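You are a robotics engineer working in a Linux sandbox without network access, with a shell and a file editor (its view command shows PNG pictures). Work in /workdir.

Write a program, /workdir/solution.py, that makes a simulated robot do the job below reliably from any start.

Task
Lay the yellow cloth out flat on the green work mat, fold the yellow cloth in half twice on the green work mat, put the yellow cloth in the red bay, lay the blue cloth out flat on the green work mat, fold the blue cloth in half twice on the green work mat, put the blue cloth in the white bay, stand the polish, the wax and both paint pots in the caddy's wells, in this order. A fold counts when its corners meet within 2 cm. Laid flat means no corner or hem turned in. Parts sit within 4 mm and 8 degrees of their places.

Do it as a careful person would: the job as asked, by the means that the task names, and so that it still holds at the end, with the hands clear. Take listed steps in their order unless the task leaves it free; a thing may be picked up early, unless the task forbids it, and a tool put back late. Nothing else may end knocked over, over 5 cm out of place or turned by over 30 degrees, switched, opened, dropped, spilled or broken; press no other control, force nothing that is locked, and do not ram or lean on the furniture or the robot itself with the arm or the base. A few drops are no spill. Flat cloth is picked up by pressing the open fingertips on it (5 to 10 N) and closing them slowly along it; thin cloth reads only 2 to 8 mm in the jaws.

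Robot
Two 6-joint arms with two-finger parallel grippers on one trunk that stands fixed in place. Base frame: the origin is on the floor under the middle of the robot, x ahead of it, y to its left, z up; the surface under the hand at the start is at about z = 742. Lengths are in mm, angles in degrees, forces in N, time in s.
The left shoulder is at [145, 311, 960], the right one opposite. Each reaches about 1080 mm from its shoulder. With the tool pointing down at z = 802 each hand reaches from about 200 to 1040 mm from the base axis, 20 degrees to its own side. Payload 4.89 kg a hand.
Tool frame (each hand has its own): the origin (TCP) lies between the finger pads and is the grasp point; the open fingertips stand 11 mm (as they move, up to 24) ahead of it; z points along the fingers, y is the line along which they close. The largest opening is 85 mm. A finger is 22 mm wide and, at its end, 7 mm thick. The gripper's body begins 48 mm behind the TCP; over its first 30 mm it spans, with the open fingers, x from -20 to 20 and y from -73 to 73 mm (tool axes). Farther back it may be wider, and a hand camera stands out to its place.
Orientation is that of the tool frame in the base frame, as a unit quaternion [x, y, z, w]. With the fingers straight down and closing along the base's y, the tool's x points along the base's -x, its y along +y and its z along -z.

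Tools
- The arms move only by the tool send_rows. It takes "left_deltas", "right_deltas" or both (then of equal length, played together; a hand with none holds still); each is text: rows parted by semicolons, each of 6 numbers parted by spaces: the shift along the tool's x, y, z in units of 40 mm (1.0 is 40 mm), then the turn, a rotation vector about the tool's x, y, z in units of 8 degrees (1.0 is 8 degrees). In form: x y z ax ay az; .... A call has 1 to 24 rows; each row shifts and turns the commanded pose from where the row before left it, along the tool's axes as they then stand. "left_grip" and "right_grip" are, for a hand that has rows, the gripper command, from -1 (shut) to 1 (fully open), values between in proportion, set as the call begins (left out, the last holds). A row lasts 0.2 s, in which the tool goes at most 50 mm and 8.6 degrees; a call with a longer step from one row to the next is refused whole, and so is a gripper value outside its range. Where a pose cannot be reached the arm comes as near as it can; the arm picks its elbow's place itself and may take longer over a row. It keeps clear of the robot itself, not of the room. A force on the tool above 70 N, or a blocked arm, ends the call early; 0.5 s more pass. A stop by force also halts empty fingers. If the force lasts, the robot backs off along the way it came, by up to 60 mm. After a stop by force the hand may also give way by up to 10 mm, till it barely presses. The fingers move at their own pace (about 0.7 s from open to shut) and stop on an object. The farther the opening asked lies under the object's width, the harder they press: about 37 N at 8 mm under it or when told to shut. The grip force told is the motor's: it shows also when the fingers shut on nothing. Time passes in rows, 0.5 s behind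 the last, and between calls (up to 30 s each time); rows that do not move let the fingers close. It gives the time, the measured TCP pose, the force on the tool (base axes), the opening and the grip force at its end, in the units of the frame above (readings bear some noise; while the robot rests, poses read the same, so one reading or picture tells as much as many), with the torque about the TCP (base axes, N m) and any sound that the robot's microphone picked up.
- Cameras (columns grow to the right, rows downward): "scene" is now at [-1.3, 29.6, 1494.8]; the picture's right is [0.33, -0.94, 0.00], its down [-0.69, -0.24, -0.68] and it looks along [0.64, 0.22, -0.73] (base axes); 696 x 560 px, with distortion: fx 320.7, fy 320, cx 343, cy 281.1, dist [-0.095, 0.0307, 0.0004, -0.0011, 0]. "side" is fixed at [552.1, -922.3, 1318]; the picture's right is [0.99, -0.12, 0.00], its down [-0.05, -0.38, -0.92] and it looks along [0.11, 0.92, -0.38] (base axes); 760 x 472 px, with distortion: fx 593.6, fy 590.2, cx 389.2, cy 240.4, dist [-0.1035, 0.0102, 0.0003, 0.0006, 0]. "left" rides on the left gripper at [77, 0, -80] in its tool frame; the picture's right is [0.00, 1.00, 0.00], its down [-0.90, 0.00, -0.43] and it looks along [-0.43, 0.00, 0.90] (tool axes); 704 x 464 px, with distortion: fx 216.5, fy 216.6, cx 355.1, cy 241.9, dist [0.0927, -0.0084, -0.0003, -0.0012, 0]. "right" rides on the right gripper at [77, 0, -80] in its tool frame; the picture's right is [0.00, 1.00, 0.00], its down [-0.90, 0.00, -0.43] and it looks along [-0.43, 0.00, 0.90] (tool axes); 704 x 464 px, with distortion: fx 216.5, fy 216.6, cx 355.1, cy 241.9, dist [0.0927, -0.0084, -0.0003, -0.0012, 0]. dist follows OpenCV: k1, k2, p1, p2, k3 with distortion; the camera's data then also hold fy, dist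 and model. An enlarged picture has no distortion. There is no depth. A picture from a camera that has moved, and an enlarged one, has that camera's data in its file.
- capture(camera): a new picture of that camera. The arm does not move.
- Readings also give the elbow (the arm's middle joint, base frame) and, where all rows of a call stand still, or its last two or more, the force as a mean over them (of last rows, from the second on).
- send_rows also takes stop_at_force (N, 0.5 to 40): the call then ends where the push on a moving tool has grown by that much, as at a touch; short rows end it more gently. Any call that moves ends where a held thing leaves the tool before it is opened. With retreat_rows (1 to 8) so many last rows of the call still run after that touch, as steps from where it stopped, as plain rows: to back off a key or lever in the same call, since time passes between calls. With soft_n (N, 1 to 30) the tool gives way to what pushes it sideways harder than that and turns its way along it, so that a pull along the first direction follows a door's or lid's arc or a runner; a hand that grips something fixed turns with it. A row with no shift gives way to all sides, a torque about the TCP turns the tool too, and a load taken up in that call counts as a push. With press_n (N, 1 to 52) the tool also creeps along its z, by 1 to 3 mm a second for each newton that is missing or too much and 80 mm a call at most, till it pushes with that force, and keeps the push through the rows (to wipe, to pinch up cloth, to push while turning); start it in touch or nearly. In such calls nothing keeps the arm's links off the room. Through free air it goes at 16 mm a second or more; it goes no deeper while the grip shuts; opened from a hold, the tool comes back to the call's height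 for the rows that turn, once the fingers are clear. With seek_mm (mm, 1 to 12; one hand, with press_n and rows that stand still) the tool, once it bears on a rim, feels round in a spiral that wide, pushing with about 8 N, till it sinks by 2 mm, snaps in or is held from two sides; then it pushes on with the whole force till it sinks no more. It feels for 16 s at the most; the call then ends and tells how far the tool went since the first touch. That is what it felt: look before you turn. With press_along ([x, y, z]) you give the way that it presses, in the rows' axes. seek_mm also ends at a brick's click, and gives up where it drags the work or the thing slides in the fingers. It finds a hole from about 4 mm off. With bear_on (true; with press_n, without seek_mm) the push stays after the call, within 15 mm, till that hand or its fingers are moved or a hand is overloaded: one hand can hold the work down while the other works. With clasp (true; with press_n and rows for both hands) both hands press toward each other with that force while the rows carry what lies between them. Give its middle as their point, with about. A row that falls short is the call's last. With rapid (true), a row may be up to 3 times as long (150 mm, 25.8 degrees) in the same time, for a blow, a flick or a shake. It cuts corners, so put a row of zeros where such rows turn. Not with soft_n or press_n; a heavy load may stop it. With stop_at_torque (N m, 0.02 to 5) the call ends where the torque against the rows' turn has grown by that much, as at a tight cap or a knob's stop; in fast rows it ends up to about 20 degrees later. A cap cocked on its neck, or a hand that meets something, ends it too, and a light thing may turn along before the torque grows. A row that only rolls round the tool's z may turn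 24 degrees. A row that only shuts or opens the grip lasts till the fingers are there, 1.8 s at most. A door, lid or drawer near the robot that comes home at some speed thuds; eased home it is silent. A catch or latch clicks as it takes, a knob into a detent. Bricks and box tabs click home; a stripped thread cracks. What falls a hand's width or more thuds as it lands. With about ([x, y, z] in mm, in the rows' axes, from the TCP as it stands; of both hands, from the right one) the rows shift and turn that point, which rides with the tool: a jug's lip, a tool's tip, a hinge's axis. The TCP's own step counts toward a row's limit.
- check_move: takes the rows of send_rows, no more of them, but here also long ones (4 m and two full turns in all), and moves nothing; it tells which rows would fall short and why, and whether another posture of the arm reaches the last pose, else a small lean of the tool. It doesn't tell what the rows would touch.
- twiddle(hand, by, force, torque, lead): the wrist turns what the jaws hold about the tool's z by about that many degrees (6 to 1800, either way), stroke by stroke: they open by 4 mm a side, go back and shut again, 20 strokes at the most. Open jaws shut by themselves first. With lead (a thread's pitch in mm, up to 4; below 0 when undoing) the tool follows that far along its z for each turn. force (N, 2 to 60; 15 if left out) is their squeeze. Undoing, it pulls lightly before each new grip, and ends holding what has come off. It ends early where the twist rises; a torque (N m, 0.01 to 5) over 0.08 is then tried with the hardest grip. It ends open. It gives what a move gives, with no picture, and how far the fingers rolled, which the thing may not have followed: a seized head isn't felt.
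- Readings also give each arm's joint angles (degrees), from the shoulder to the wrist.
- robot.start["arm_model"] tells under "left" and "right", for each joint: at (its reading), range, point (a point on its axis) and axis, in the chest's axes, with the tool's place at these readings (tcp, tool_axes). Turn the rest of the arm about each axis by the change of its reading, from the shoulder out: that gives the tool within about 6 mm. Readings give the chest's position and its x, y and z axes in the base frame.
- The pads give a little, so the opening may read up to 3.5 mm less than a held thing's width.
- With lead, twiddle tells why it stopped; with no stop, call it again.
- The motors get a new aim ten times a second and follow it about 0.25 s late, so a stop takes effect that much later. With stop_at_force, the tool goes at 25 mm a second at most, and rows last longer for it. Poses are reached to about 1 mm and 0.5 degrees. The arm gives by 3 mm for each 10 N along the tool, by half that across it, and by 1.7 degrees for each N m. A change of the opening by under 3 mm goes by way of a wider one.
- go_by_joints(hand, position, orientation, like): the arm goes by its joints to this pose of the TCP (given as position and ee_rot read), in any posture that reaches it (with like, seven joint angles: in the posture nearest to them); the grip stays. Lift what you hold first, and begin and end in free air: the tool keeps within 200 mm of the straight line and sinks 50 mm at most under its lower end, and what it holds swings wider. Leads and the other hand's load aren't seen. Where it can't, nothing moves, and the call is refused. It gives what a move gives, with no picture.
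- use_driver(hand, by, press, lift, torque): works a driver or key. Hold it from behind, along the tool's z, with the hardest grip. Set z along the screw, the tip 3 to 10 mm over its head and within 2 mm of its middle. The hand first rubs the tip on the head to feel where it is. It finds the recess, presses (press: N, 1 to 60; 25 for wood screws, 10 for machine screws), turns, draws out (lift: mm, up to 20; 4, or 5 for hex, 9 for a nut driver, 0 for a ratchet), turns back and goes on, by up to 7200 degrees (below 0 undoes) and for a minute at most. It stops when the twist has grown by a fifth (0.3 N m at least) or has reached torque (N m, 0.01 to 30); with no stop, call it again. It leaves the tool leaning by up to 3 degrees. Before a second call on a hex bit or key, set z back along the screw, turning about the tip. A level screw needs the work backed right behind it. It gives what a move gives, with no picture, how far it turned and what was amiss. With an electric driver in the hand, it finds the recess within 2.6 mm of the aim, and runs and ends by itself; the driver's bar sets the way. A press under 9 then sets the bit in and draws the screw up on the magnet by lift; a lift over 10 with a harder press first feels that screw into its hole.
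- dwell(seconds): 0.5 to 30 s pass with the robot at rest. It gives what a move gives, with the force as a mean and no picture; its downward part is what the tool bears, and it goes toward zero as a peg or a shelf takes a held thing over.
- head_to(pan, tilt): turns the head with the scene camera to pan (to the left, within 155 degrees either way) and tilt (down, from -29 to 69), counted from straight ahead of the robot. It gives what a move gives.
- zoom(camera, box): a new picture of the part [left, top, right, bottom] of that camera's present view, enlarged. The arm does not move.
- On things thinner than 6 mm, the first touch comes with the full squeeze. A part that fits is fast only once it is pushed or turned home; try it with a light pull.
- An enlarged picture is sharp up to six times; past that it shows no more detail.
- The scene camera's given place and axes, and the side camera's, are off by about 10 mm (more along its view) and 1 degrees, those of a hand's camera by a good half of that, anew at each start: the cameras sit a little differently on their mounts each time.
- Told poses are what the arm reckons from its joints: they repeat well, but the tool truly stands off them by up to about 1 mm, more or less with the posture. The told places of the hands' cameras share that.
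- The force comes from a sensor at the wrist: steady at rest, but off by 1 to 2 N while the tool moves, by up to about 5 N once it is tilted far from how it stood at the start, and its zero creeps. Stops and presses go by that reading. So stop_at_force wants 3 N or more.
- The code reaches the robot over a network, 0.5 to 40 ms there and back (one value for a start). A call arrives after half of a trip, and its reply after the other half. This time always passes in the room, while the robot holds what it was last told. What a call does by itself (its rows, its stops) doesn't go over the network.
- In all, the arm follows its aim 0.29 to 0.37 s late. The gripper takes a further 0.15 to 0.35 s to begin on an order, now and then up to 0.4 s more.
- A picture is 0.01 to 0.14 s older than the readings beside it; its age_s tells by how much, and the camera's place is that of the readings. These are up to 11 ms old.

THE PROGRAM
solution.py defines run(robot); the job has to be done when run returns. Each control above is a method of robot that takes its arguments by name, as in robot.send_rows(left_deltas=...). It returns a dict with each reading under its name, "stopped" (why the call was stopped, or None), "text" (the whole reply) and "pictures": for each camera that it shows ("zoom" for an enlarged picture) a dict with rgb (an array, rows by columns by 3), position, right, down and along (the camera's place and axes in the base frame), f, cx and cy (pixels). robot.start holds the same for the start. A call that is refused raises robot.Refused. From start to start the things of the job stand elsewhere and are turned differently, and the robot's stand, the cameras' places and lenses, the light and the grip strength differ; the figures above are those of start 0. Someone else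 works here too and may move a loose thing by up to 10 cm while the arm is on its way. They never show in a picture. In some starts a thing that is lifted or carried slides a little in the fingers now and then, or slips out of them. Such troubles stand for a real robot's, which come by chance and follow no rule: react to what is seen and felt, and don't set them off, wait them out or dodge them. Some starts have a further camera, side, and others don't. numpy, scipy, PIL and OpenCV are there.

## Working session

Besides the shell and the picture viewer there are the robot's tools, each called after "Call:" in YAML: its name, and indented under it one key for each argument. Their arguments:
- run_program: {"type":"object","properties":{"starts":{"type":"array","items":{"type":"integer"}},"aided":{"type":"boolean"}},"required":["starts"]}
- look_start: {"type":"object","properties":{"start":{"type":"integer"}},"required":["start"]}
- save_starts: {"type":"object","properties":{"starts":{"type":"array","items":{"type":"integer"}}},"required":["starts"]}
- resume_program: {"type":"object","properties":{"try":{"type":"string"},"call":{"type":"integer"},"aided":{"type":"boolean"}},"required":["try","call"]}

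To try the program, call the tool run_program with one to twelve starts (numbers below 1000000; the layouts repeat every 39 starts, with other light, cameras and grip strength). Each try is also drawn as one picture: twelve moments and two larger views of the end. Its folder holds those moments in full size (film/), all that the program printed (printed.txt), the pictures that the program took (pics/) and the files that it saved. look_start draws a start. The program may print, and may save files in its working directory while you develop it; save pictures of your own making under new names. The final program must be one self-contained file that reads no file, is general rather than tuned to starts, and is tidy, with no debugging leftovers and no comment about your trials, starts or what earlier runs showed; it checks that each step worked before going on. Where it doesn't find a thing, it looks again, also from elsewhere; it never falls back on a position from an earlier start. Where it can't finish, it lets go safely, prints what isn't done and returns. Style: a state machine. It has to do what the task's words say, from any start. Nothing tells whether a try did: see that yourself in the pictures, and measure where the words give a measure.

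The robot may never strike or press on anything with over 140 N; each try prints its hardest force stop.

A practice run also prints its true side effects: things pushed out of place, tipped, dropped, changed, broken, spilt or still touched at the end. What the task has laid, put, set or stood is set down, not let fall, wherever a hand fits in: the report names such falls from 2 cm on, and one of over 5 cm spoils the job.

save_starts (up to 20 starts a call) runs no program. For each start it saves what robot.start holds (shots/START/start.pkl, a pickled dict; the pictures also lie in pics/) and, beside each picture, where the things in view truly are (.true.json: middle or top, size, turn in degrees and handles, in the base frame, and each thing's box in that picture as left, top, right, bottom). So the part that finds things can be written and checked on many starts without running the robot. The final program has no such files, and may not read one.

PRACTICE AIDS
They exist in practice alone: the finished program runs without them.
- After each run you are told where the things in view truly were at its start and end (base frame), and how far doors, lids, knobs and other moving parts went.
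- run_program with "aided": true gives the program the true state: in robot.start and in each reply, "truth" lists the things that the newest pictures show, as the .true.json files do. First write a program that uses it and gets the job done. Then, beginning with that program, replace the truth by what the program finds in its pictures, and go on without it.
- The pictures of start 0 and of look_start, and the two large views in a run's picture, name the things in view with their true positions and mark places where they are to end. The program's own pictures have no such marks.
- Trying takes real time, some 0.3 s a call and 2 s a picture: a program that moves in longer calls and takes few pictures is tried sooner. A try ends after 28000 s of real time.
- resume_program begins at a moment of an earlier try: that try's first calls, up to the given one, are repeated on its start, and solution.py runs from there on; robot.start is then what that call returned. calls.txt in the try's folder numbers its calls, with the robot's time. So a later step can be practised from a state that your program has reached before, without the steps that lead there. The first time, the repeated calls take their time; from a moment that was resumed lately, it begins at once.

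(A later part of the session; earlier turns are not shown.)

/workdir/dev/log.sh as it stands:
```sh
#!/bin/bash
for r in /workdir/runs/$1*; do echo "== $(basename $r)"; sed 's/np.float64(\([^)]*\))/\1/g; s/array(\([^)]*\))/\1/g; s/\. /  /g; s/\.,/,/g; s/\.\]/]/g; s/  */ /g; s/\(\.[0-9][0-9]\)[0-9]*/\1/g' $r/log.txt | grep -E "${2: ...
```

Call:
run_program:
  starts: [54,1002,1004,1008,1012,1013,1014,1018,1023,1026,1034,1038]
  aided: true

```text
start 54: the program ran to its end; ended at 957 s after 456 calls; force stops 1, the hardest at 70 N; side effects: none; picture: runs/093_start54/film.png
truly, at the start (base frame, mm): yellow cloth middle [449.0, 553.0, 755.0], its own corners [[381.0, 620.0, 741.0], [416.0, 543.0, 741.0], [477.0, 458.0, 741.0], [565.0, 586.0, 747.0]], 31% lying open; green work mat top [540.0, 145.0, 742.0], turned -90.0 degrees; red bay top [439.0, -47.0, 746.0], turned -90.0 degrees; blue cloth middle [661.0, 549.0, 755.0], its own corners [[557.0, 557.0, 741.0], [649.0, 536.0, 740.0], [804.0, 510.0, 741.0], [627.0, 639.0, 741.0]], 37% lying open; white bay top [667.0, -47.0, 746.0], turned -90.0 degrees; polish bottle middle [702.0, 213.0, 786.0], turned -83.0 degrees; wax tin middle [746.0, 332.0, 760.0], turned 0.0 degrees; paint pot middle [608.0, 398.0, 762.0], turned 85.0 degrees; paint pot middle [586.0, 250.0, 762.0], turned -79.0 degrees; polishing caddy middle [553.0, -47.0, 752.0], turned -90.0 degrees; instruction sheet middle [435.0, -300.0, 750.0], its own corners [[323.0, -237.0, 750.0], [338.0, -385.0, 750.0], [547.0, -363.0, 750.0], [532.0, -216.0, 750.0]], 100% lying open
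truly, at the end (base frame, mm): yellow cloth middle [611.0, 272.0, 748.0], its own corners [[651.0, 451.0, 744.0], [506.0, 268.0, 776.0], [658.0, 99.0, 745.0], [527.0, 288.0, 771.0]], 49% lying open; green work mat top [540.0, 145.0, 742.0], turned -90.0 degrees; red bay top [439.0, -47.0, 746.0], turned -90.0 degrees; blue cloth middle [514.0, 302.0, 751.0], its own corners [[545.0, 267.0, 765.0], [566.0, 347.0, 743.0], [503.0, 456.0, 743.0], [558.0, 321.0, 746.0]], 28% lying open; white bay top [667.0, -47.0, 746.0], turned -90.0 degrees; polish bottle middle [816.0, 174.0, 784.0], turned -86.0 degrees; wax tin middle [816.0, 335.0, 758.0], turned 0.0 degrees; paint pot middle [815.0, 254.0, 760.0], turned 85.0 degrees; paint pot middle [816.0, 94.0, 760.0], turned -77.0 degrees; instruction sheet middle [435.0, -300.0, 750.0], its own corners [[323.0, -237.0, 750.0], [338.0, -385.0, 750.0], [547.0, -363.0, 750.0], [532.0, -216.0, 750.0]], 100% lying open; parts scale tare button middle [629.0, -455.0, 769.0], slid to -0.0 (shut 0.0, open 2.0); polishing caddy middle [553.0, -47.0, 752.0], turned -90.0 degrees; parts scale middle [715.0, -400.0, 759.0], turned -90.0 degrees; art brush middle [700.0, -542.0, 755.0], turned -1.0 degrees
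truly, parts that move: parts scale tare button slides from 0 (shut) to 2 (open) mm: -0 at the start, -0 to -0 on the way, -0 at the end

start 1002: the program ran to its end; ended at 972 s after 476 calls; force stops 0; side effects: none; picture: runs/093_start1002/film.png
truly, at the start (base frame, mm): yellow cloth middle [394.0, 599.0, 757.0], its own corners [[315.0, 648.0, 749.0], [364.0, 587.0, 741.0], [438.0, 505.0, 741.0], [396.0, 592.0, 774.0]], 24% lying open; green work mat top [490.0, 195.0, 742.0], turned -90.0 degrees; red bay top [389.0, 3.0, 746.0], turned -90.0 degrees; blue cloth middle [614.0, 607.0, 753.0], its own corners [[520.0, 640.0, 751.0], [585.0, 576.0, 740.0], [752.0, 554.0, 741.0], [615.0, 672.0, 740.0]], 37% lying open; white bay top [617.0, 3.0, 746.0], turned -90.0 degrees; polish bottle middle [648.0, 235.0, 786.0], turned 80.0 degrees; wax tin middle [512.0, 278.0, 760.0], turned -93.0 degrees; paint pot middle [627.0, 427.0, 762.0], turned -50.0 degrees; paint pot middle [609.0, 302.0, 762.0], turned 109.0 degrees; polishing caddy middle [503.0, 3.0, 752.0], turned -90.0 degrees; instruction sheet middle [385.0, -250.0, 750.0], its own corners [[273.0, -187.0, 750.0], [288.0, -335.0, 750.0], [497.0, -313.0, 750.0], [482.0, -166.0, 750.0]], 100% lying open
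truly, at the end (base frame, mm): yellow cloth middle [477.0, 305.0, 751.0], its own corners [[477.0, 469.0, 745.0], [506.0, 300.0, 752.0], [515.0, 134.0, 747.0], [534.0, 301.0, 746.0]], 42% lying open; green work mat top [490.0, 195.0, 742.0], turned -90.0 degrees; red bay top [389.0, 3.0, 746.0], turned -90.0 degrees; blue cloth middle [614.0, 607.0, 753.0], its own corners [[520.0, 640.0, 751.0], [585.0, 576.0, 740.0], [752.0, 554.0, 741.0], [615.0, 672.0, 740.0]], 37% lying open; white bay top [617.0, 3.0, 746.0], turned -90.0 degrees; polish bottle middle [764.0, 224.0, 784.0], turned 80.0 degrees; wax tin middle [766.0, 144.0, 758.0], turned -93.0 degrees; paint pot middle [765.0, 384.0, 760.0], turned -50.0 degrees; paint pot middle [766.0, 304.0, 760.0], turned 109.0 degrees; polishing caddy middle [503.0, 3.0, 752.0], turned -90.0 degrees; instruction sheet middle [385.0, -250.0, 750.0], its own corners [[273.0, -187.0, 750.0], [288.0, -335.0, 750.0], [497.0, -313.0, 750.0], [482.0, -166.0, 750.0]], 100% lying open; parts scale tare button middle [579.0, -405.0, 769.0], slid to -0.0 (shut 0.0, open 2.0); parts scale middle [665.0, -350.0, 759.0], turned -90.0 degrees; art brush middle [650.0, -492.0, 755.0], turned -1.0 degrees; art brush middle [665.0, -520.0, 755.0], turned 2.0 degrees
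truly, parts that move: parts scale tare button slides from 0 (shut) to 2 (open) mm: -0 at the start, -0 to -0 on the way, -0 at the end

start 1004: the program ran to its end; ended at 957 s after 464 calls; force stops 0; side effects: none; picture: runs/093_start1004/film.png
truly, at the start (base frame, mm): yellow cloth middle [399.0, 710.0, 757.0], its own corners [[309.0, 709.0, 742.0], [381.0, 697.0, 741.0], [486.0, 667.0, 741.0], [479.0, 775.0, 743.0]], 24% lying open; green work mat top [490.0, 295.0, 742.0], turned -90.0 degrees; red bay top [389.0, 103.0, 746.0], turned -90.0 degrees; blue cloth middle [653.0, 676.0, 753.0], its own corners [[565.0, 704.0, 742.0], [621.0, 641.0, 741.0], [685.0, 631.0, 753.0], [655.0, 778.0, 742.0]], 30% lying open; white bay top [617.0, 103.0, 746.0], turned -90.0 degrees; polish bottle middle [652.0, 405.0, 786.0], turned 177.0 degrees; wax tin middle [509.0, 423.0, 760.0], turned 42.0 degrees; paint pot middle [677.0, 235.0, 762.0], turned -97.0 degrees; paint pot middle [601.0, 361.0, 762.0], turned 8.0 degrees; polishing caddy middle [503.0, 103.0, 752.0], turned -90.0 degrees; instruction sheet middle [385.0, -150.0, 750.0], its own corners [[273.0, -87.0, 750.0], [288.0, -235.0, 750.0], [497.0, -213.0, 750.0], [482.0, -66.0, 750.0]], 100% lying open; parts scale middle [665.0, -250.0, 759.0], turned -90.0 degrees; parts scale tare button middle [579.0, -305.0, 769.0], slid to -0.0 (shut 0.0, open 2.0)
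truly, at the end (base frame, mm): yellow cloth middle [398.0, 111.0, 750.0], its own corners [[467.0, 172.0, 753.0], [467.0, 149.0, 751.0], [460.0, 163.0, 747.0], [462.0, 163.0, 748.0]], 26% lying open; green work mat top [490.0, 295.0, 742.0], turned -90.0 degrees; red bay top [389.0, 103.0, 746.0], turned -90.0 degrees; blue cloth middle [481.0, 371.0, 747.0], its own corners [[606.0, 492.0, 743.0], [576.0, 321.0, 746.0], [393.0, 266.0, 743.0], [389.0, 480.0, 743.0]], 73% lying open; white bay top [617.0, 103.0, 746.0], turned -90.0 degrees; polish bottle middle [766.0, 405.0, 784.0], turned 177.0 degrees; wax tin middle [766.0, 486.0, 758.0], turned 42.0 degrees; paint pot middle [766.0, 244.0, 760.0], turned -97.0 degrees; paint pot middle [766.0, 325.0, 760.0], turned 8.0 degrees; polishing caddy middle [503.0, 103.0, 752.0], turned -90.0 degrees; instruction sheet middle [385.0, -150.0, 750.0], its own corners [[273.0, -87.0, 750.0], [288.0, -235.0, 750.0], [497.0, -213.0, 750.0], [482.0, -66.0, 750.0]], 100% lying open
truly, parts that move: parts scale tare button slides from 0 (shut) to 2 (open) mm: -0 at the start, -0 to -0 on the way, -0 at the end

start 1008: the program ran to its end; ended at 944 s after 509 calls; force stops 0; side effects: none; picture: runs/093_start1008/film.png
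truly, at the start (base frame, mm): yellow cloth middle [525.0, 674.0, 755.0], its own corners [[429.0, 695.0, 742.0], [492.0, 667.0, 741.0], [602.0, 608.0, 741.0], [568.0, 684.0, 764.0]], 29% lying open; green work mat top [640.0, 245.0, 742.0], turned -90.0 degrees; red bay top [539.0, 53.0, 746.0], turned -90.0 degrees; blue cloth middle [821.0, 649.0, 754.0], its own corners [[730.0, 690.0, 741.0], [778.0, 615.0, 741.0], [917.0, 569.0, 741.0], [835.0, 744.0, 742.0]], 33% lying open; white bay top [767.0, 53.0, 746.0], turned -90.0 degrees; polish bottle middle [651.0, 345.0, 786.0], turned -9.0 degrees; wax tin middle [814.0, 199.0, 760.0], turned -68.0 degrees; paint pot middle [630.0, 224.0, 762.0], turned -12.0 degrees; paint pot middle [747.0, 251.0, 762.0], turned 176.0 degrees; polishing caddy middle [653.0, 53.0, 752.0], turned -90.0 degrees; instruction sheet middle [535.0, -200.0, 750.0], its own corners [[423.0, -137.0, 750.0], [438.0, -285.0, 750.0], [647.0, -263.0, 750.0], [632.0, -115.0, 750.0]], 100% lying open
truly, at the end (base frame, mm): yellow cloth middle [549.0, 57.0, 750.0], its own corners [[613.0, 105.0, 760.0], [616.0, 111.0, 750.0], [615.0, 110.0, 749.0], [616.0, 109.0, 747.0]], 26% lying open; green work mat top [640.0, 245.0, 742.0], turned -90.0 degrees; red bay top [539.0, 53.0, 746.0], turned -90.0 degrees; blue cloth middle [765.0, 50.0, 750.0], its own corners [[817.0, 120.0, 747.0], [831.0, 95.0, 750.0], [817.0, 121.0, 751.0], [816.0, 119.0, 750.0]], 26% lying open; white bay top [767.0, 53.0, 746.0], turned -90.0 degrees; polish bottle middle [652.0, 113.0, 790.0], turned 125.0 degrees; wax tin middle [652.0, -2.0, 764.0], turned 21.0 degrees; paint pot middle [652.0, 40.0, 766.0], turned 77.0 degrees; paint pot middle [653.0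, 74.0, 766.0], turned -93.0 degrees; instruction sheet middle [535.0, -200.0, 750.0], its own corners [[423.0, -137.0, 750.0], [438.0, -285.0, 750.0], [647.0, -263.0, 750.0], [632.0, -115.0, 750.0]], 100% lying open; polishing caddy middle [653.0, 53.0, 752.0], turned -90.0 degrees; parts scale tare button middle [729.0, -355.0, 769.0], slid to -0.0 (shut 0.0, open 2.0)
truly, parts that move: parts scale tare button slides from 0 (shut) to 2 (open) mm: -0 at the start, -0 to -0 on the way, -0 at the end; desk lamp switch slides from 0 (shut) to 2 (open) mm: -0 at the start, -0 to -0 on the way, -0 at the end
Done.

start 1012: the program ran to its end; ended at 953 s after 482 calls; force stops 0; side effects: none; picture: runs/093_start1012/film.png
truly, at the start (base frame, mm): yellow cloth middle [639.0, 594.0, 757.0], its own corners [[575.0, 661.0, 747.0], [609.0, 599.0, 741.0], [660.0, 501.0, 741.0], [755.0, 628.0, 743.0]], 28% lying open; green work mat top [740.0, 145.0, 742.0], turned -90.0 degrees; red bay top [639.0, -47.0, 746.0], turned -90.0 degrees; blue cloth middle [923.0, 562.0, 753.0], its own corners [[826.0, 562.0, 743.0], [902.0, 516.0, 741.0], [1059.0, 534.0, 741.0], [886.0, 657.0, 742.0]], 37% lying open; white bay top [867.0, -47.0, 746.0], turned -90.0 degrees; polish bottle middle [870.0, 92.0, 786.0], turned -151.0 degrees; wax tin middle [733.0, 246.0, 760.0], turned 44.0 degrees; paint pot middle [937.0, 286.0, 762.0], turned 143.0 degrees; paint pot middle [696.0, 414.0, 762.0], turned 68.0 degrees; polishing caddy middle [753.0, -47.0, 752.0], turned -90.0 degrees; instruction sheet middle [635.0, -300.0, 750.0], its own corners [[523.0, -237.0, 750.0], [538.0, -385.0, 750.0], [747.0, -363.0, 750.0], [732.0, -215.0, 750.0]],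 100% lying open
truly, at the end (base frame, mm): yellow cloth middle [634.0, -45.0, 750.0], its own corners [[681.0, 26.0, 750.0], [692.0, 15.0, 747.0], [690.0, 19.0, 753.0], [687.0, 20.0, 753.0]], 26% lying open; green work mat top [740.0, 145.0, 742.0], turned -90.0 degrees; red bay top [639.0, -47.0, 746.0], turned -90.0 degrees; blue cloth middle [666.0, 233.0, 744.0], its own corners [[543.0, 345.0, 743.0], [540.0, 125.0, 743.0], [791.0, 104.0, 743.0], [791.0, 350.0, 743.0]], 95% lying open; white bay top [867.0, -47.0, 746.0], turned -90.0 degrees; polish bottle middle [1013.0, 254.0, 784.0], turned -150.0 degrees; wax tin middle [995.0, 173.0, 758.0], turned 44.0 degrees; paint pot middle [1016.0, 334.0, 760.0], turned 143.0 degrees; paint pot middle [975.0, 93.0, 761.0], turned 60.0 degrees; polishing caddy middle [753.0, -47.0, 752.0], turned -90.0 degrees
truly, parts that move: desk lamp switch slides from 0 (shut) to 2 (open) mm: -0 at the start, -0 to -0 on the way, -0 at the end; parts scale tare button slides from 0 (shut) to 2 (open) mm: -0 at the start, -0 to -0 on the way, -0 at the end

start 1013: the program ran to its end; ended at 819 s after 428 calls; force stops 0; side effects: none; picture: runs/093_start1013/film.png
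truly, at the start (base frame, mm): yellow cloth middle [463.0, 583.0, 757.0], its own corners [[374.0, 619.0, 749.0], [429.0, 568.0, 741.0], [510.0, 502.0, 741.0], [567.0, 645.0, 743.0]], 29% lying open; green work mat top [540.0, 145.0, 742.0], turned -90.0 degrees; red bay top [439.0, -47.0, 746.0], turned -90.0 degrees; blue cloth middle [658.0, 568.0, 753.0], its own corners [[561.0, 586.0, 741.0], [629.0, 536.0, 741.0], [771.0, 506.0, 741.0], [661.0, 667.0, 741.0]], 33% lying open; white bay top [667.0, -47.0, 746.0], turned -90.0 degrees; polish bottle middle [715.0, 213.0, 786.0], turned -172.0 degrees; wax tin middle [629.0, 356.0, 760.0], turned 41.0 degrees; paint pot middle [755.0, 331.0, 762.0], turned 33.0 degrees; paint pot middle [728.0, 401.0, 762.0], turned 134.0 degrees; polishing caddy middle [553.0, -47.0, 752.0], turned -90.0 degrees
truly, at the end (base frame, mm): yellow cloth middle [434.0, -44.0, 751.0], its own corners [[486.0, 26.0, 752.0], [484.0, 21.0, 751.0], [483.0, 29.0, 747.0], [492.0, 7.0, 756.0]], 26% lying open; green work mat top [540.0, 145.0, 742.0], turned -90.0 degrees; red bay top [439.0, -47.0, 746.0], turned -90.0 degrees; blue cloth middle [672.0, -48.0, 750.0], its own corners [[733.0, 16.0, 747.0], [734.0, -6.0, 751.0], [732.0, 15.0, 750.0], [733.0, 12.0, 748.0]], 26% lying open; white bay top [667.0, -47.0, 746.0], turned -90.0 degrees; polish bottle middle [553.0, 14.0, 790.0], turned -127.0 degrees; wax tin middle [552.0, -103.0, 764.0], turned 118.0 degrees; paint pot middle [554.0, -27.0, 766.0], turned 122.0 degrees; paint pot middle [554.0, -60.0, 766.0], turned -135.0 degrees; instruction sheet middle [435.0, -300.0, 750.0], its own corners [[323.0, -237.0, 750.0], [338.0, -385.0, 750.0], [547.0, -363.0, 750.0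], [532.0, -216.0, 750.0]], 100% lying open; parts scale tare button middle [629.0, -455.0, 769.0], slid to -0.0 (shut 0.0, open 2.0); polishing caddy middle [553.0, -47.0, 752.0], turned -90.0 degrees; parts scale middle [715.0, -400.0, 759.0], turned -90.0 degrees; art brush middle [700.0, -542.0, 755.0], turned -1.0 degrees
truly, parts that move: parts scale tare button slides from 0 (shut) to 2 (open) mm: -0 at the start, -0 to -0 on the way, -0 at the end
Done.

start 1014: the program ran to its end; ended at 970 s after 466 calls; force stops 0; side effects: none; picture: runs/093_start1014/film.png
truly, at the start (base frame, mm): yellow cloth middle [619.0, 624.0, 757.0], its own corners [[560.0, 692.0, 741.0], [588.0, 608.0, 741.0], [656.0, 532.0, 741.0], [615.0, 626.0, 762.0]], 23% lying open; green work mat top [690.0, 195.0, 742.0], turned -90.0 degrees; red bay top [589.0, 3.0, 746.0], turned -90.0 degrees; blue cloth middle [834.0, 586.0, 755.0], its own corners [[729.0, 586.0, 747.0], [820.0, 567.0, 743.0], [963.0, 546.0, 741.0], [814.0, 678.0, 742.0]], 32% lying open; white bay top [817.0, 3.0, 746.0], turned -90.0 degrees; polish bottle middle [781.0, 345.0, 786.0], turned -105.0 degrees; wax tin middle [694.0, 208.0, 760.0], turned 8.0 degrees; paint pot middle [848.0, 232.0, 762.0], turned 93.0 degrees; paint pot middle [699.0, 417.0, 762.0], turned 98.0 degrees; polishing caddy middle [703.0, 3.0, 752.0], turned -90.0 degrees; instruction sheet middle [585.0, -250.0, 750.0], its own corners [[473.0, -187.0, 750.0], [488.0, -335.0, 750.0], [697.0, -313.0, 750.0], [682.0, -165.0, 750.0]], 100% lying open
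truly, at the end (base frame, mm): yellow cloth middle [594.0, 1.0, 750.0], its own corners [[658.0, 59.0, 751.0], [650.0, 58.0, 746.0], [655.0, 61.0, 748.0], [658.0, 61.0, 748.0]], 25% lying open; green work mat top [690.0, 195.0, 742.0], turned -90.0 degrees; red bay top [589.0, 3.0, 746.0], turned -90.0 degrees; blue cloth middle [600.0, 279.0, 748.0], its own corners [[742.0, 167.0, 744.0], [511.0, 148.0, 743.0], [508.0, 401.0, 743.0], [677.0, 404.0, 743.0]], 76% lying open; white bay top [817.0, 3.0, 746.0], turned -90.0 degrees; polish bottle middle [966.0, 306.0, 784.0], turned -105.0 degrees; wax tin middle [966.0, 146.0, 758.0], turned 8.0 degrees; paint pot middle [967.0, 226.0, 760.0], turned 93.0 degrees; paint pot middle [966.0, 386.0, 760.0], turned 98.0 degrees; polishing caddy middle [703.0, 3.0, 752.0], turned -90.0 degrees; instruction sheet middle [585.0, -250.0, 750.0], its own corners [[473.0, -187.0, 750.0], [488.0, -335.0, 750.0], [697.0, -313.0, 750.0], [682.0, -165.0, 750.0]], 100% lying open
truly, parts that move: parts scale tare button slides from 0 (shut) to 2 (open) mm: -0 at the start, -0 to -0 on the way, -0 at the end; desk lamp switch slides from 0 (shut) to 2 (open) mm: -0 at the start, -0 to -0 on the way, -0 at the end

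start 1018: the program ran to its end; ended at 966 s after 478 calls; force stops 0; side effects: none; picture: runs/093_start1018/film.png
truly, at the start (base frame, mm): yellow cloth middle [486.0, 640.0, 756.0], its own corners [[417.0, 694.0, 741.0], [456.0, 613.0, 741.0], [518.0, 541.0, 741.0], [588.0, 714.0, 742.0]], 33% lying open; green work mat top [540.0, 195.0, 742.0], turned -90.0 degrees; red bay top [439.0, 3.0, 746.0], turned -90.0 degrees; blue cloth middle [702.0, 605.0, 754.0], its own corners [[586.0, 588.0, 742.0], [692.0, 550.0, 750.0], [841.0, 577.0, 741.0], [666.0, 691.0, 742.0]], 37% lying open; white bay top [667.0, 3.0, 746.0], turned -90.0 degrees; polish bottle middle [618.0, 370.0, 786.0], turned 96.0 degrees; wax tin middle [518.0, 246.0, 760.0], turned -49.0 degrees; paint pot middle [489.0, 148.0, 762.0], turned 50.0 degrees; paint pot middle [705.0, 232.0, 762.0], turned 165.0 degrees; polishing caddy middle [553.0, 3.0, 752.0], turned -90.0 degrees; instruction sheet middle [435.0, -250.0, 750.0], its own corners [[323.0, -187.0, 750.0], [338.0, -335.0, 750.0], [547.0, -313.0, 750.0], [532.0, -165.0, 750.0]], 100% lying open
truly, at the end (base frame, mm): yellow cloth middle [444.0, 1.0, 750.0], its own corners [[504.0, 62.0, 749.0], [501.0, 60.0, 746.0], [508.0, 56.0, 760.0], [507.0, 61.0, 755.0]], 25% lying open; green work mat top [540.0, 195.0, 742.0], turned -90.0 degrees; red bay top [439.0, 3.0, 746.0], turned -90.0 degrees; blue cloth middle [548.0, 282.0, 756.0], its own corners [[552.0, 261.0, 743.0], [529.0, 420.0, 748.0], [536.0, 304.0, 745.0], [523.0, 154.0, 743.0]], 33% lying open; white bay top [667.0, 3.0, 746.0], turned -90.0 degrees; polish bottle middle [816.0, 385.0, 784.0], turned 96.0 degrees; wax tin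 middle [815.0, 305.0, 758.0], turned -49.0 degrees; paint pot middle [816.0, 145.0, 760.0], turned 50.0 degrees; paint pot middle [816.0, 225.0, 760.0], turned 165.0 degrees; polishing caddy middle [553.0, 3.0, 752.0], turned -90.0 degrees; instruction sheet middle [435.0, -250.0, 750.0], its own corners [[323.0, -187.0, 750.0], [338.0, -335.0, 750.0], [547.0, -313.0, 750.0], [532.0, -165.0, 750.0]], 100% lying open; parts scale tare button middle [629.0, -405.0, 769.0], slid to -0.0 (shut 0.0, open 2.0); parts scale middle [715.0, -350.0, 759.0], turned -90.0 degrees; art brush middle [700.0, -492.0, 755.0], turned -1.0 degrees
truly, parts that move: parts scale tare button slides from 0 (shut) to 2 (open) mm: -0 at the start, -0 to -0 on the way, -0 at the end

start 1023: the program ran to its end; ended at 960 s after 472 calls; force stops 0; side effects: none; picture: runs/093_start1023/film.png
truly, at the start (base frame, mm): yellow cloth middle [577.0, 478.0, 757.0], its own corners [[488.0, 483.0, 753.0], [555.0, 456.0, 741.0], [635.0, 413.0, 741.0], [572.0, 491.0, 784.0]], 21% lying open; green work mat top [640.0, 45.0, 742.0], turned -90.0 degrees; red bay top [539.0, -147.0, 746.0], turned -90.0 degrees; blue cloth middle [835.0, 431.0, 754.0], its own corners [[746.0, 468.0, 741.0], [803.0, 400.0, 741.0], [932.0, 356.0, 741.0], [829.0, 525.0, 744.0]], 35% lying open; white bay top [767.0, -147.0, 746.0], turned -90.0 degrees; polish bottle middle [751.0, -18.0, 786.0], turned -68.0 degrees; wax tin middle [745.0, 46.0, 760.0], turned 97.0 degrees; paint pot middle [694.0, 103.0, 762.0], turned 69.0 degrees; paint pot middle [756.0, 197.0, 762.0], turned -164.0 degrees; polishing caddy middle [653.0, -147.0, 752.0], turned -90.0 degrees; instruction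 sheet middle [535.0, -400.0, 750.0], its own corners [[423.0, -338.0, 750.0], [438.0, -485.0, 750.0], [647.0, -463.0, 750.0], [632.0, -316.0, 750.0]], 100% lying open
truly, at the end (base frame, mm): yellow cloth middle [626.0, 157.0, 749.0], its own corners [[617.0, 310.0, 743.0], [617.0, 118.0, 743.0], [651.0, -5.0, 743.0], [611.0, 154.0, 742.0]], 49% lying open; green work mat top [640.0, 45.0, 742.0], turned -90.0 degrees; red bay top [539.0, -147.0, 746.0], turned -90.0 degrees; blue cloth middle [835.0, 431.0, 754.0], its own corners [[746.0, 468.0, 741.0], [803.0, 400.0, 741.0], [932.0, 356.0, 741.0], [829.0, 525.0, 744.0]], 35% lying open; white bay top [767.0, -147.0, 746.0], turned -90.0 degrees; polish bottle middle [914.0, -6.0, 784.0], turned -69.0 degrees; wax tin middle [914.0, 72.0, 758.0], turned 97.0 degrees; paint pot middle [915.0, 153.0, 760.0], turned 69.0 degrees; paint pot middle [915.0, 233.0, 760.0], turned -164.0 degrees; polishing caddy middle [653.0, -147.0, 752.0], turned -90.0 degrees; instruction sheet middle [535.0, -400.0, 750.0], its own corners [[423.0, -338.0, 750.0], [438.0, -485.0, 750.0], [647.0, -463.0, 750.0], [632.0, -316.0, 750.0]], 100% lying open; parts scale tare button middle [729.0, -555.0, 769.0], slid to -0.0 (shut 0.0, open 2.0)
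truly, parts that move: parts scale tare button slides from 0 (shut) to 2 (open) mm: -0 at the start, -0 to -0 on the way, -0 at the end; desk lamp switch slides from 0 (shut) to 2 (open) mm: -0 at the start, -0 to -0 on the way, -0 at the end

start 1026: the program ran to its end; ended at 980 s after 484 calls; force stops 0; side effects: none; picture: runs/093_start1026/film.png
truly, at the start (base frame, mm): yellow cloth middle [425.0, 711.0, 754.0], its own corners [[379.0, 789.0, 741.0], [395.0, 702.0, 741.0], [444.0, 616.0, 741.0], [548.0, 722.0, 744.0]], 32% lying open; green work mat top [490.0, 295.0, 742.0], turned -90.0 degrees; red bay top [389.0, 103.0, 746.0], turned -90.0 degrees; blue cloth middle [694.0, 679.0, 755.0], its own corners [[597.0, 716.0, 749.0], [680.0, 655.0, 741.0], [820.0, 611.0, 741.0], [679.0, 782.0, 745.0]], 38% lying open; white bay top [617.0, 103.0, 746.0], turned -90.0 degrees; polish bottle middle [427.0, 443.0, 786.0], turned 62.0 degrees; wax tin middle [425.0, 355.0, 760.0], turned 136.0 degrees; paint pot middle [649.0, 417.0, 762.0], turned -49.0 degrees; paint pot middle [522.0, 295.0, 762.0], turned -166.0 degrees; polishing caddy middle [503.0, 103.0, 752.0], turned -90.0 degrees; instruction sheet middle [385.0, -150.0, 750.0], its own corners [[273.0, -87.0, 750.0], [288.0, -235.0, 750.0], [497.0, -213.0, 750.0], [482.0, -66.0, 750.0]], 100% lying open
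truly, at the end (base frame, mm): yellow cloth middle [393.0, 107.0, 751.0], its own corners [[461.0, 159.0, 751.0], [446.0, 164.0, 748.0], [451.0, 167.0, 749.0], [458.0, 166.0, 750.0]], 25% lying open; green work mat top [490.0, 295.0, 742.0], turned -90.0 degrees; red bay top [389.0, 103.0, 746.0], turned -90.0 degrees; blue cloth middle [446.0, 392.0, 748.0], its own corners [[590.0, 497.0, 743.0], [373.0, 465.0, 743.0], [383.0, 234.0, 754.0], [399.0, 472.0, 743.0]], 42% lying open; white bay top [617.0, 103.0, 746.0], turned -90.0 degrees; polish bottle middle [765.0, 485.0, 784.0], turned 63.0 degrees; wax tin middle [765.0, 244.0, 758.0], turned 135.0 degrees; paint pot middle [766.0, 404.0, 760.0], turned -49.0 degrees; paint pot middle [766.0, 324.0, 760.0], turned -166.0 degrees; polishing caddy middle [503.0, 103.0, 752.0], turned -90.0 degrees; instruction sheet middle [385.0, -150.0, 750.0], its own corners [[273.0, -87.0, 750.0], [288.0, -235.0, 750.0], [497.0, -213.0, 750.0], [482.0, -66.0, 750.0]], 100% lying open
truly, parts that move: parts scale tare button slides from 0 (shut) to 2 (open) mm: -0 at the start, -0 to -0 on the way, -0 at the end

start 1034: the program ran to its end; ended at 975 s after 496 calls; force stops 0; side effects: none; picture: runs/093_start1034/film.png
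truly, at the start (base frame, mm): yellow cloth middle [548.0, 611.0, 757.0], its own corners [[466.0, 666.0, 745.0], [513.0, 609.0, 741.0], [569.0, 520.0, 741.0], [660.0, 648.0, 744.0]], 29% lying open; green work mat top [590.0, 195.0, 742.0], turned -90.0 degrees; red bay top [489.0, 3.0, 746.0], turned -90.0 degrees; blue cloth middle [754.0, 593.0, 754.0], its own corners [[660.0, 613.0, 741.0], [741.0, 573.0, 741.0], [874.0, 529.0, 741.0], [743.0, 690.0, 743.0]], 34% lying open; white bay top [717.0, 3.0, 746.0], turned -90.0 degrees; polish bottle middle [667.0, 325.0, 786.0], turned 96.0 degrees; wax tin middle [586.0, 165.0, 760.0], turned -142.0 degrees; paint pot middle [762.0, 411.0, 762.0], turned -139.0 degrees; paint pot middle [647.0, 412.0, 762.0], turned 159.0 degrees; polishing caddy middle [603.0, 3.0, 752.0], turned -90.0 degrees; instruction sheet middle [485.0, -250.0, 750.0], its own corners [[373.0, -187.0, 750.0], [388.0, -335.0, 750.0], [597.0, -313.0, 750.0], [582.0, -166.0, 750.0]], 100% lying open
truly, at the end (base frame, mm): yellow cloth middle [493.0, 4.0, 751.0], its own corners [[553.0, 68.0, 749.0], [555.0, 50.0, 749.0], [559.0, 64.0, 749.0], [546.0, 68.0, 751.0]], 26% lying open; green work mat top [590.0, 195.0, 742.0], turned -90.0 degrees; red bay top [489.0, 3.0, 746.0], turned -90.0 degrees; blue cloth middle [727.0, 6.0, 749.0], its own corners [[793.0, 62.0, 748.0], [791.0, 57.0, 747.0], [795.0, 50.0, 755.0], [796.0, 57.0, 747.0]], 26% lying open; white bay top [717.0, 3.0, 746.0], turned -90.0 degrees; polish bottle middle [602.0, 62.0, 790.0], turned -129.0 degrees; wax tin middle [602.0, -52.0, 764.0], turned -93.0 degrees; paint pot middle [866.0, 384.0, 760.0], turned -139.0 degrees; paint pot middle [602.0, -10.0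, 766.0], turned -111.0 degrees; polishing caddy middle [603.0, 3.0, 752.0], turned -90.0 degrees; instruction sheet middle [485.0, -250.0, 750.0], its own corners [[373.0, -187.0, 750.0], [388.0, -335.0, 750.0], [597.0, -313.0, 750.0], [582.0, -166.0, 750.0]], 100% lying open; parts scale tare button middle [679.0, -405.0, 769.0], slid to -0.0 (shut 0.0, open 2.0); parts scale middle [765.0, -350.0, 759.0], turned -90.0 degrees; desk lamp middle [946.0, -225.0, 978.0], turned -78.0 degrees
truly, parts that move: parts scale tare button slides from 0 (shut) to 2 (open) mm: -0 at the start, -0 to -0 on the way, -0 at the end

start 1038: the program ran to its end; ended at 884 s after 461 calls; force stops 0; side effects: none; picture: runs/093_start1038/film.png
truly, at the start (base frame, mm): yellow cloth middle [441.0, 519.0, 756.0], its own corners [[372.0, 591.0, 752.0], [404.0, 514.0, 741.0], [444.0, 417.0, 741.0], [549.0, 589.0, 742.0]], 36% lying open; green work mat top [490.0, 95.0, 742.0], turned -90.0 degrees; red bay top [389.0, -97.0, 746.0], turned -90.0 degrees; blue cloth middle [658.0, 487.0, 757.0], its own corners [[549.0, 494.0, 741.0], [630.0, 425.0, 741.0], [761.0, 441.0, 741.0], [624.0, 573.0, 741.0]], 33% lying open; white bay top [617.0, -97.0, 746.0], turned -90.0 degrees; polish bottle middle [465.0, 188.0, 786.0], turned 60.0 degrees; wax tin middle [497.0, 355.0, 760.0], turned 70.0 degrees; paint pot middle [621.0, 254.0, 762.0], turned -123.0 degrees; paint pot middle [462.0, 63.0, 762.0], turned -9.0 degrees; polishing caddy middle [503.0, -97.0, 752.0], turned -90.0 degrees
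truly, at the end (base frame, mm): yellow cloth middle [387.0, -99.0, 750.0], its own corners [[438.0, -32.0, 748.0], [440.0, -31.0, 749.0], [441.0, -37.0, 750.0], [438.0, -33.0, 747.0]], 25% lying open; green work mat top [490.0, 95.0, 742.0], turned -90.0 degrees; red bay top [389.0, -97.0, 746.0], turned -90.0 degrees; blue cloth middle [615.0, -90.0, 751.0], its own corners [[665.0, -28.0, 750.0], [673.0, -25.0, 750.0], [676.0, -23.0, 747.0], [667.0, -39.0, 756.0]], 26% lying open; white bay top [617.0, -97.0, 746.0], turned -90.0 degrees; polish bottle middle [503.0, -38.0, 790.0], turned -164.0 degrees; wax tin middle [502.0, -153.0, 764.0], turned 115.0 degrees; paint pot middle [502.0, -77.0, 766.0], turned -32.0 degrees; paint pot middle [502.0, -109.0, 766.0], turned 82.0 degrees; instruction sheet middle [385.0, -350.0, 750.0], its own corners [[273.0, -287.0, 750.0], [288.0, -435.0, 750.0], [497.0, -413.0, 750.0], [482.0, -266.0, 750.0]], 100% lying open; parts scale tare button middle [579.0, -505.0, 769.0], slid to -0.0 (shut 0.0, open 2.0); polishing caddy middle [503.0, -97.0, 752.0], turned -90.0 degrees; parts scale middle [665.0, -450.0, 759.0], turned -90.0 degrees; art brush middle [650.0, -592.0, 755.0], turned -1.0 degrees; art brush middle [665.0, -620.0, 755.0], turned 2.0 degrees
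truly, parts that move: parts scale tare button slides from 0 (shut) to 2 (open) mm: -0 at the start, -0 to -0 on the way, -0 at the end
Done.
```

```bash
cd /workdir; cat > dev/short.py <<'E'
import sys,glob,re
ab=dict(spread='S',trail='T',smooth='sm',stretch='st',to_brink='br',to_home='ho',turn_out='TO',fold_once='FOLD',make_room='ROOM',draw_clear='dc',check_square='csq',check_bay='cb',put_away='PUT')
for r in sorted(glob.glob(f'/workdir/runs/{sys.argv[1]}*')):
    out=[]; col='Y'
    for l in open(r+'/log.txt'):
        t=re.match(r'\[(\d+) (\d+)s\]',l)
        if not t: continue
        m=re.search(r'\] ([YB]) (\w+) > (\w+) ([\d.]+)(.*)',l)
        if m:
            if m[1]!=col: col=m[1]; out.append(f'\n   BLUE@{t[2]}')
            if m[2]=='inspect': out.append(f'{round(float(m[4])*100)}{ab[m[3]]}'+(f'[{t[1]}]' if m[3]=='fold_once' else ''))
            else: out.append(f'<{ab[m[2]]}[{t[1]}] {m[5].split()[-1]}{"!" if m[3]=="trail" else ""}>')
        elif 'SETBACK' in l: out.append('{'+t[1]+' '+l.split('SETBACK')[1].split('(')[0].strip()[:70]+'}')
        elif 'strip' in l: out.append('strip'+str([round(float(x)) for x in l.split('T [')[1].split(']')[0].split()]) if 'T [' in l else 'strip')
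        elif 'END' in l: out.append('END@'+t[2])
        elif 'CADDY' in l: out.append('CADDY')
    print(r.split('start')[1],' '.join(out))
E
python3 dev/short.py 093
```

```text
1002 24T 40S 85S 99sm 101br 91br 92TO 92br 92br 92TO 91br 91TO 35S 54S 79T 44S 52dc 55S {299 spread the yellow cloth is not in the fingers} 44S 33S 32S 82S 91sm 101st 103br 101TO 103ho 102FOLD[432] strip[3, 30] <csq[467] 27!>
1004 23T 37S 57dc 56S 85sm 100st 102FOLD[134] strip[7, 8] <csq[170] 16> <cb[193] 23> 
   BLUE@369 30T 41S 74dc 73S 94sm 104br 88S 101sm 103br 102TO 103ho 103FOLD[334] strip[26, 28] <csq[369] 29!> 41S 36T 36S 67S 75S
1008 29T 38S 45S 70S {119 spread the yellow cloth is not in the fingers} 88st 84st 84st 86S 98sm 104FOLD[186] strip[8, 16] <csq[221] 15> <cb[245] 14> 
   BLUE@475 33T 43S 55dc 60S 91sm 103FOLD[326] strip[7, 10] <csq[361] 13> <cb[385] 30> {419 stow the fingers missed the wax} {425 stow the wax is no longer where it was} END@944
1012 29T 38S 58S 86sm 98st {133 stretch the yellow cloth is out of reach} 98st {135 stretch the yellow cloth is out of reach} 98st {137 stretch the yellow cloth is out of reach} 98S 102FOLD[153] strip[11, 16] <csq[191] 16> <cb[215] 16> 
   BLUE@386 36T 38S 61S 43S 29S 56dc 56T 47S 45S 32S 26S 63S 90sm 99br 99TO 86S 92sm
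1013 29T 38S 35S 76dc 85ho 85st 97st 98st {141 stretch the yellow cloth is out of reach} 98S 94sm 102FOLD[168] strip[11, 12] <csq[205] 18> <cb[230] 25> 
   BLUE@443 33T 43S 50dc 52S 91sm 101FOLD[301] strip[6, 8] <csq[337] 13> <cb[360] 22> END@819
1014 23T 37S 52S 91sm 101FOLD[118] strip[17, 26] <csq[153] 27> <cb[177] 9> 
   BLUE@349 32T 37S 47S 68S 47S 47T 30S 52S 80sm 97st 100st 101FOLD[350] strip[10, 15] <csq[391] 8> <cb[415] 10> 54S 57dc 57S
1018 33T 45S 70S 93sm 102br 101br 102br 99TO 98br 97br 92TO 100ho 99st 103FOLD[218] strip[9, 19] <csq[254] 24> <cb[278] 16> 
   BLUE@546 37T 41S 60dc 66S 93sm 103FOLD[353] strip[7, 10] <csq[388] 13> <cb[412] 29> 68S 44S {460 spread stopped in row 3} 43T
1023 21T 44S 31S 40S 37S 37T 29S 44S 50S 33S 31S 74S 91sm 101FOLD[286] strip[13, 16] <csq[323] 16> <cb[348] 18> 28T 39S 76S 87sm 100st 102FOLD[425] strip[17, 26] <csq[460] 26!>
1026 33T 61S 57dc 62S 99sm 100st 101br 100TO 49S 47S 63T 43S 55dc 58S 86S 77S 94sm 103st 102FOLD[313] {327 fold_once the fingers took the yellow cloth off its middle} 90st 99st 102FOLD[351] strip[8, 20] <csq[386] 21> <cb[408] 16> 
   BLUE@826 38T 41S 49S {462 spread the fingers missed the cloth} 47S
1034 29T {69 trail stopped in row 7} 44S 32S 29S 35S 91sm 100st 102FOLD[165] {181 fold_once the fingers took the yellow cloth off its middle} 94st 99st 102FOLD[212] {226 fold_once the fingers took the yellow cloth off its middle} 91S 93sm 104FOLD[256] strip[4, 12] <csq[291] 15> <cb[313] 20> 
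   BLUE@613 34T 43S 53dc 53S 91sm 100st 102FOLD[385] strip[10, 21] <csq[420] 12> <cb[443] 14>
1038 {28 clear_mat the fingers missed the paint pot} {32 clear_mat the paint pot is no longer where it was} 36T 35S 50S 89sm 102br 100TO 104ho 104FOLD[167] strip[5, 17] <csq[200] 4> <cb[222] 6> 
   BLUE@429 33T 37S 61S 52S 88S 93sm 103FOLD[318] strip[7, 10] <csq[353] 13> <cb[376] 21> END@884
54 31T 33ROOM 44T 35ROOM 39S 79ROOM {158 make_room stopped in row 1} 78ROOM 73S 86S 89sm 96st 96st 96st 95S {274 spread the yellow cloth is not in the fingers} 26S 57S 42S 37S 65S 86sm 95T 46S 81S 73S 51dc
```

```bash
cd /workdir; cat dev/squares.py dev/story.py dev/tagged.py; dev/log.sh 093 'check_|held' 140 | grep -v "^== 093_start54"; python3 dev/squares.py 093 10 1.0
```

```text
exec(open('/workdir/dev/sol.py').read())
import re
ims=[];lab=[]
for r in [r for p in sys.argv[1].split(',') for r in ([p] if os.path.isdir('/workdir/runs/'+p) else runs(p))]:
    if not os.path.exists(f'/workdir/runs/{r}/state.pk'): continue
    prev=''
    st=pickle.load(open(f'/workdir/runs/{r}/state.pk','rb')); K=Frame(st[3],st[4])
    for l in open(f'/workdir/runs/{r}/log.txt'):
        if 'inspect > check_bay' in l: break
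        if re.search(sys.argv[4] if len(sys.argv)>4 else 'check_square >|check_bay >',l):
            c=int(l[1:].split()[0]); d=load(f'/workdir/runs/{r}/c{c:04d}_zoom.pkl'); col='blue' if 'blue' in d['tag'] else 'yellow'; t=d['truth'].get(col+' cloth'); v=View(d,st[0]); im=np.ascontiguousarray(d['rgb'][...,::-1])
            if t:
                C=np.array(t['own_corners'])
                for i,p in enumerate(v.pixels(C)): cv2.circle(im,tuple(p.astype(int).tolist()),3,(255,0,255),1)
            ims.append(im); lab.append(f"{r[4:]} c{c}")
cv2.imwrite('/tmp/m.png',montage(ims,int(sys.argv[2]),float(sys.argv[3]),lab))
exec(open('/workdir/dev/sol.py').read())
import re
# story.py cols scale run:lo-hi ...
ims=[];lab=[]; cols,scale=int(sys.argv[1]),float(sys.argv[2]); H=int(os.environ.get('HALF',175))
for a in sys.argv[3:]:
    r,rg=a.split(':'); lo,hi=map(int,rg.split('-'))
    st=pickle.load(open(f'/workdir/runs/{r}/state.pk','rb'))
    P=[(int(l.split()[0]),np.array(re.search(r'-> \[([^\]]*)\]',l)[1].split(),float)) for l in open(f'/workdir/runs/{r}/trace.txt') if "grip': -1" in l]
    L=[(int(f[-13:-9]),f) for f in sorted(glob.glob(f'/workdir/runs/{r}/c*zoom.pkl')) if pickle.load(open(f,'rb'))['tag'].startswith('look')]
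    for (c,f),(c2,_) in zip(L,L[1:]+[(9999,0)]):
        if not lo<=c<=hi: continue
        d=load(f); col=d['tag'].split()[1]; t=d['truth'].get(col+' cloth'); v=View(d,st[0])
        rim=cloth_rim(v,col,v.ground(v.size/2),330,Frame(st[3],st[4]))
        if rim is None: continue
        g=grid((rim.max(0)+rim.min(0))/2,H,1/scale); im=np.clip(v.sample(at_height(g,2))[...,::-1],0,255).astype(np.uint8).copy()
        Q=lambda q:(int(round((q[1]-g[0,0,1])*scale)),int(round((q[0]-g[0,0,0])*scale)))
        for i,q in enumerate(t['own_corners'] if t else []):
            q=Q(v.ground(v.pixels(np.array(q,float)),2)); cv2.circle(im,q,2,(255,0,255),-1); cv2.putText(im,str(i),(q[0]+4,q[1]-3),0,.45,(255,0,255),1)
        for n,p in P:
            if c<n<c2 and p[2]<15: cv2.circle(im,Q(p),int(11*scale),(0,0,255),1)
        ims.append(im); lab.append(f"s{r.split('start')[1]} c{c} {t['lies_open'] if t else ''}")
cv2.imwrite('/tmp/m.png',montage(ims,cols,1,lab)); print(len(ims))
exec(open('/workdir/dev/sol.py').read())
r,cols,scale=sys.argv[1],int(sys.argv[2]),float(sys.argv[3]); lo,hi=(int(sys.argv[4]),int(sys.argv[5])) if len(sys.argv)>4 else (3,9999)
ims=[];lab=[]
for f in sorted(glob.glob(f'/workdir/runs/{r}*/c*.pkl')):
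    d=load(f); c=int(f.split('/c')[-1][:4])
    if lo<=c<=hi and (len(sys.argv)<7 or d['tag'].startswith(sys.argv[6])): ims.append(d['rgb'][...,::-1]); lab.append(f"c{c} {d['tag']}")
cv2.imwrite('/tmp/m.png',montage(ims,cols,scale,lab)); print(len(ims))
== 093_start1002
[467 943s] Y check_square > trail 0.27 [137 126 130 126] [3 4 8 2] u4.8 T 0.27 27
== 093_start1004
[170 321s] Y check_square > put_away 0.27 [132 136 132 122] [1 3 2 5] u3.9 T 0.26 16
[186 348s] held 2.0
[193 366s] Y check_bay > check_bay 0.26 [122 139 130 128] [5 7 4 7] u4.0 T 0.26 23
[369 737s] B check_square > trail 0.26 [130 126 124 130] [5 3 1 7] u15.8 T 0.26 29
== 093_start1008
[221 426s] Y check_square > put_away 0.26 [131 129 131 127] [1 3 4 2] u2.6 T 0.27 15
[238 456s] held 2.0
[245 471s] Y check_bay > check_bay 0.24 [118 127 128 121] [3 2 4 2] u3.6 T 0.26 14
[361 701s] B check_square > put_away 0.26 [135 128 129 127] [2 4 4 1] u2.6 T 0.26 13
[378 732s] held 2.3
[385 748s] B check_bay > check_bay 0.26 [119 137 137 124] [ 2 4 14 0] u3.5 T 0.26 30
== 093_start1012
[191 338s] Y check_square > put_away 0.27 [135 136 129 129] [2 3 5 4] u3.2 T 0.27 16
[208 368s] held 2.3
[215 382s] Y check_bay > check_bay 0.26 [120 136 124 128] [2 1 6 1] u3.5 T 0.26 16
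== 093_start1013
[205 386s] Y check_square > put_away 0.27 [131 130 135 125] [2 2 4 2] u3.5 T 0.26 18
[223 424s] held 3.2
[230 439s] Y check_bay > check_bay 0.25 [114 126 136 125] [1 8 6 5] u4.1 T 0.26 25
[337 657s] B check_square > put_away 0.26 [136 130 133 127] [1 5 5 5] u3.7 T 0.25 13
[353 686s] held 2.4
[360 702s] B check_bay > check_bay 0.25 [118 130 130 120] [0 2 3 3] u4.1 T 0.26 22
== 093_start1014
[153 299s] Y check_square > put_away 0.26 [133 129 128 131] [2 3 3 5] u2.7 T 0.25 27
[170 330s] held 2.8
[177 345s] Y check_bay > check_bay 0.25 [120 128 130 130] [2 3 2 4] u3.9 T 0.25 9
[391 805s] B check_square > put_away 0.27 [128 132 131 131] [2 2 5 7] u3.3 T 0.27 8
[408 836s] held 1.9
[415 852s] B check_bay > check_bay 0.24 [120 132 125 106] [8 4 1 2] u4.4 T 0.24 10
== 093_start1018
[254 498s] Y check_square > put_away 0.27 [131 129 131 128] [1 3 1 3] u3.2 T 0.26 24
[271 527s] held 2.7
[278 543s] Y check_bay > check_bay 0.25 [117 127 128 127] [2 4 2 2] u3.7 T 0.25 16
[388 767s] B check_square > put_away 0.26 [136 129 130 124] [3 5 5 1] u3.7 T 0.26 13
[405 797s] held 2.3
[412 812s] B check_bay > check_bay 0.25 [119 136 137 124] [ 3 5 13 3] u6.3 T 0.25 29
[460 926s] TEXT ['stopped in row 3 (left hand): the held thing left the tool; the commanded pose is now the measured one']
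[460 926s] SETBACK spread stopped in row 3 (left hand): the held thing left the tool; the commanded pose is now the ([661, 429, 27, -89, -0,
== 093_start1023
[323 643s] Y check_square > put_away 0.27 [135 136 128 127] [3 3 5 0] u3.1 T 0.26 16
[341 674s] held 1.9
[348 688s] Y check_bay > check_bay 0.25 [112 138 124 121] [4 5 2 1] u6.8 T 0.25 18
[460 928s] Y check_square > trail 0.27 [135 140 136 125] [ 2 4 14 1] u3.5 T 0.26 26
== 093_start1026
[386 777s] Y check_square > put_away 0.27 [132 133 137 126] [1 4 6 3] u2.8 T 0.26 21
[401 805s] held 2.0
[408 822s] Y check_bay > check_bay 0.25 [112 129 131 126] [4 4 3 2] u4.7 T 0.25 16
== 093_start1034
[69 118s] TEXT ['stopped in row 7 (left hand): the held thing left the tool; the commanded pose is now the measured one']
[69 118s] SETBACK trail stopped in row 7 (left hand): the held thing left the tool; the commanded pose is now the ([599, 216, 81, 51, -9, -8
[291 561s] Y check_square > put_away 0.26 [134 129 133 126] [2 4 3 4] u3.5 T 0.26 15
[306 593s] held 2.9
[313 609s] Y check_bay > check_bay 0.25 [118 130 129 122] [0 2 4 2] u4.3 T 0.26 20
[420 835s] B check_square > put_away 0.27 [132 131 130 129] [2 4 3 4] u3.1 T 0.26 12
[436 866s] held 2.4
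[443 882s] B check_bay > check_bay 0.25 [122 124 127 132] [4 2 4 3] u3.8 T 0.26 14
== 093_start1038
[200 382s] Y check_square > put_away 0.27 [133 129 131 128] [1 3 4 4] u2.5 T 0.26 4
[215 408s] held 2.9
[222 426s] Y check_bay > check_bay 0.24 [118 121 127 133] [9 1 3 2] u4.2 T 0.25 6
[353 707s] B check_square > put_away 0.26 [135 128 124 128] [2 4 1 2] u3.0 T 0.26 13
[369 735s] held 2.1
[376 750s] B check_bay > check_bay 0.26 [122 129 131 129] [1 4 2 6] u3.3 T 0.26 21
```

View /tmp/m.png

```text
read_image /tmp/m.png failed: ret.returncode=1, ret.stderr=b'convert: the picture is 7040x1844 pixels; each side may be at most 4096\n'
```

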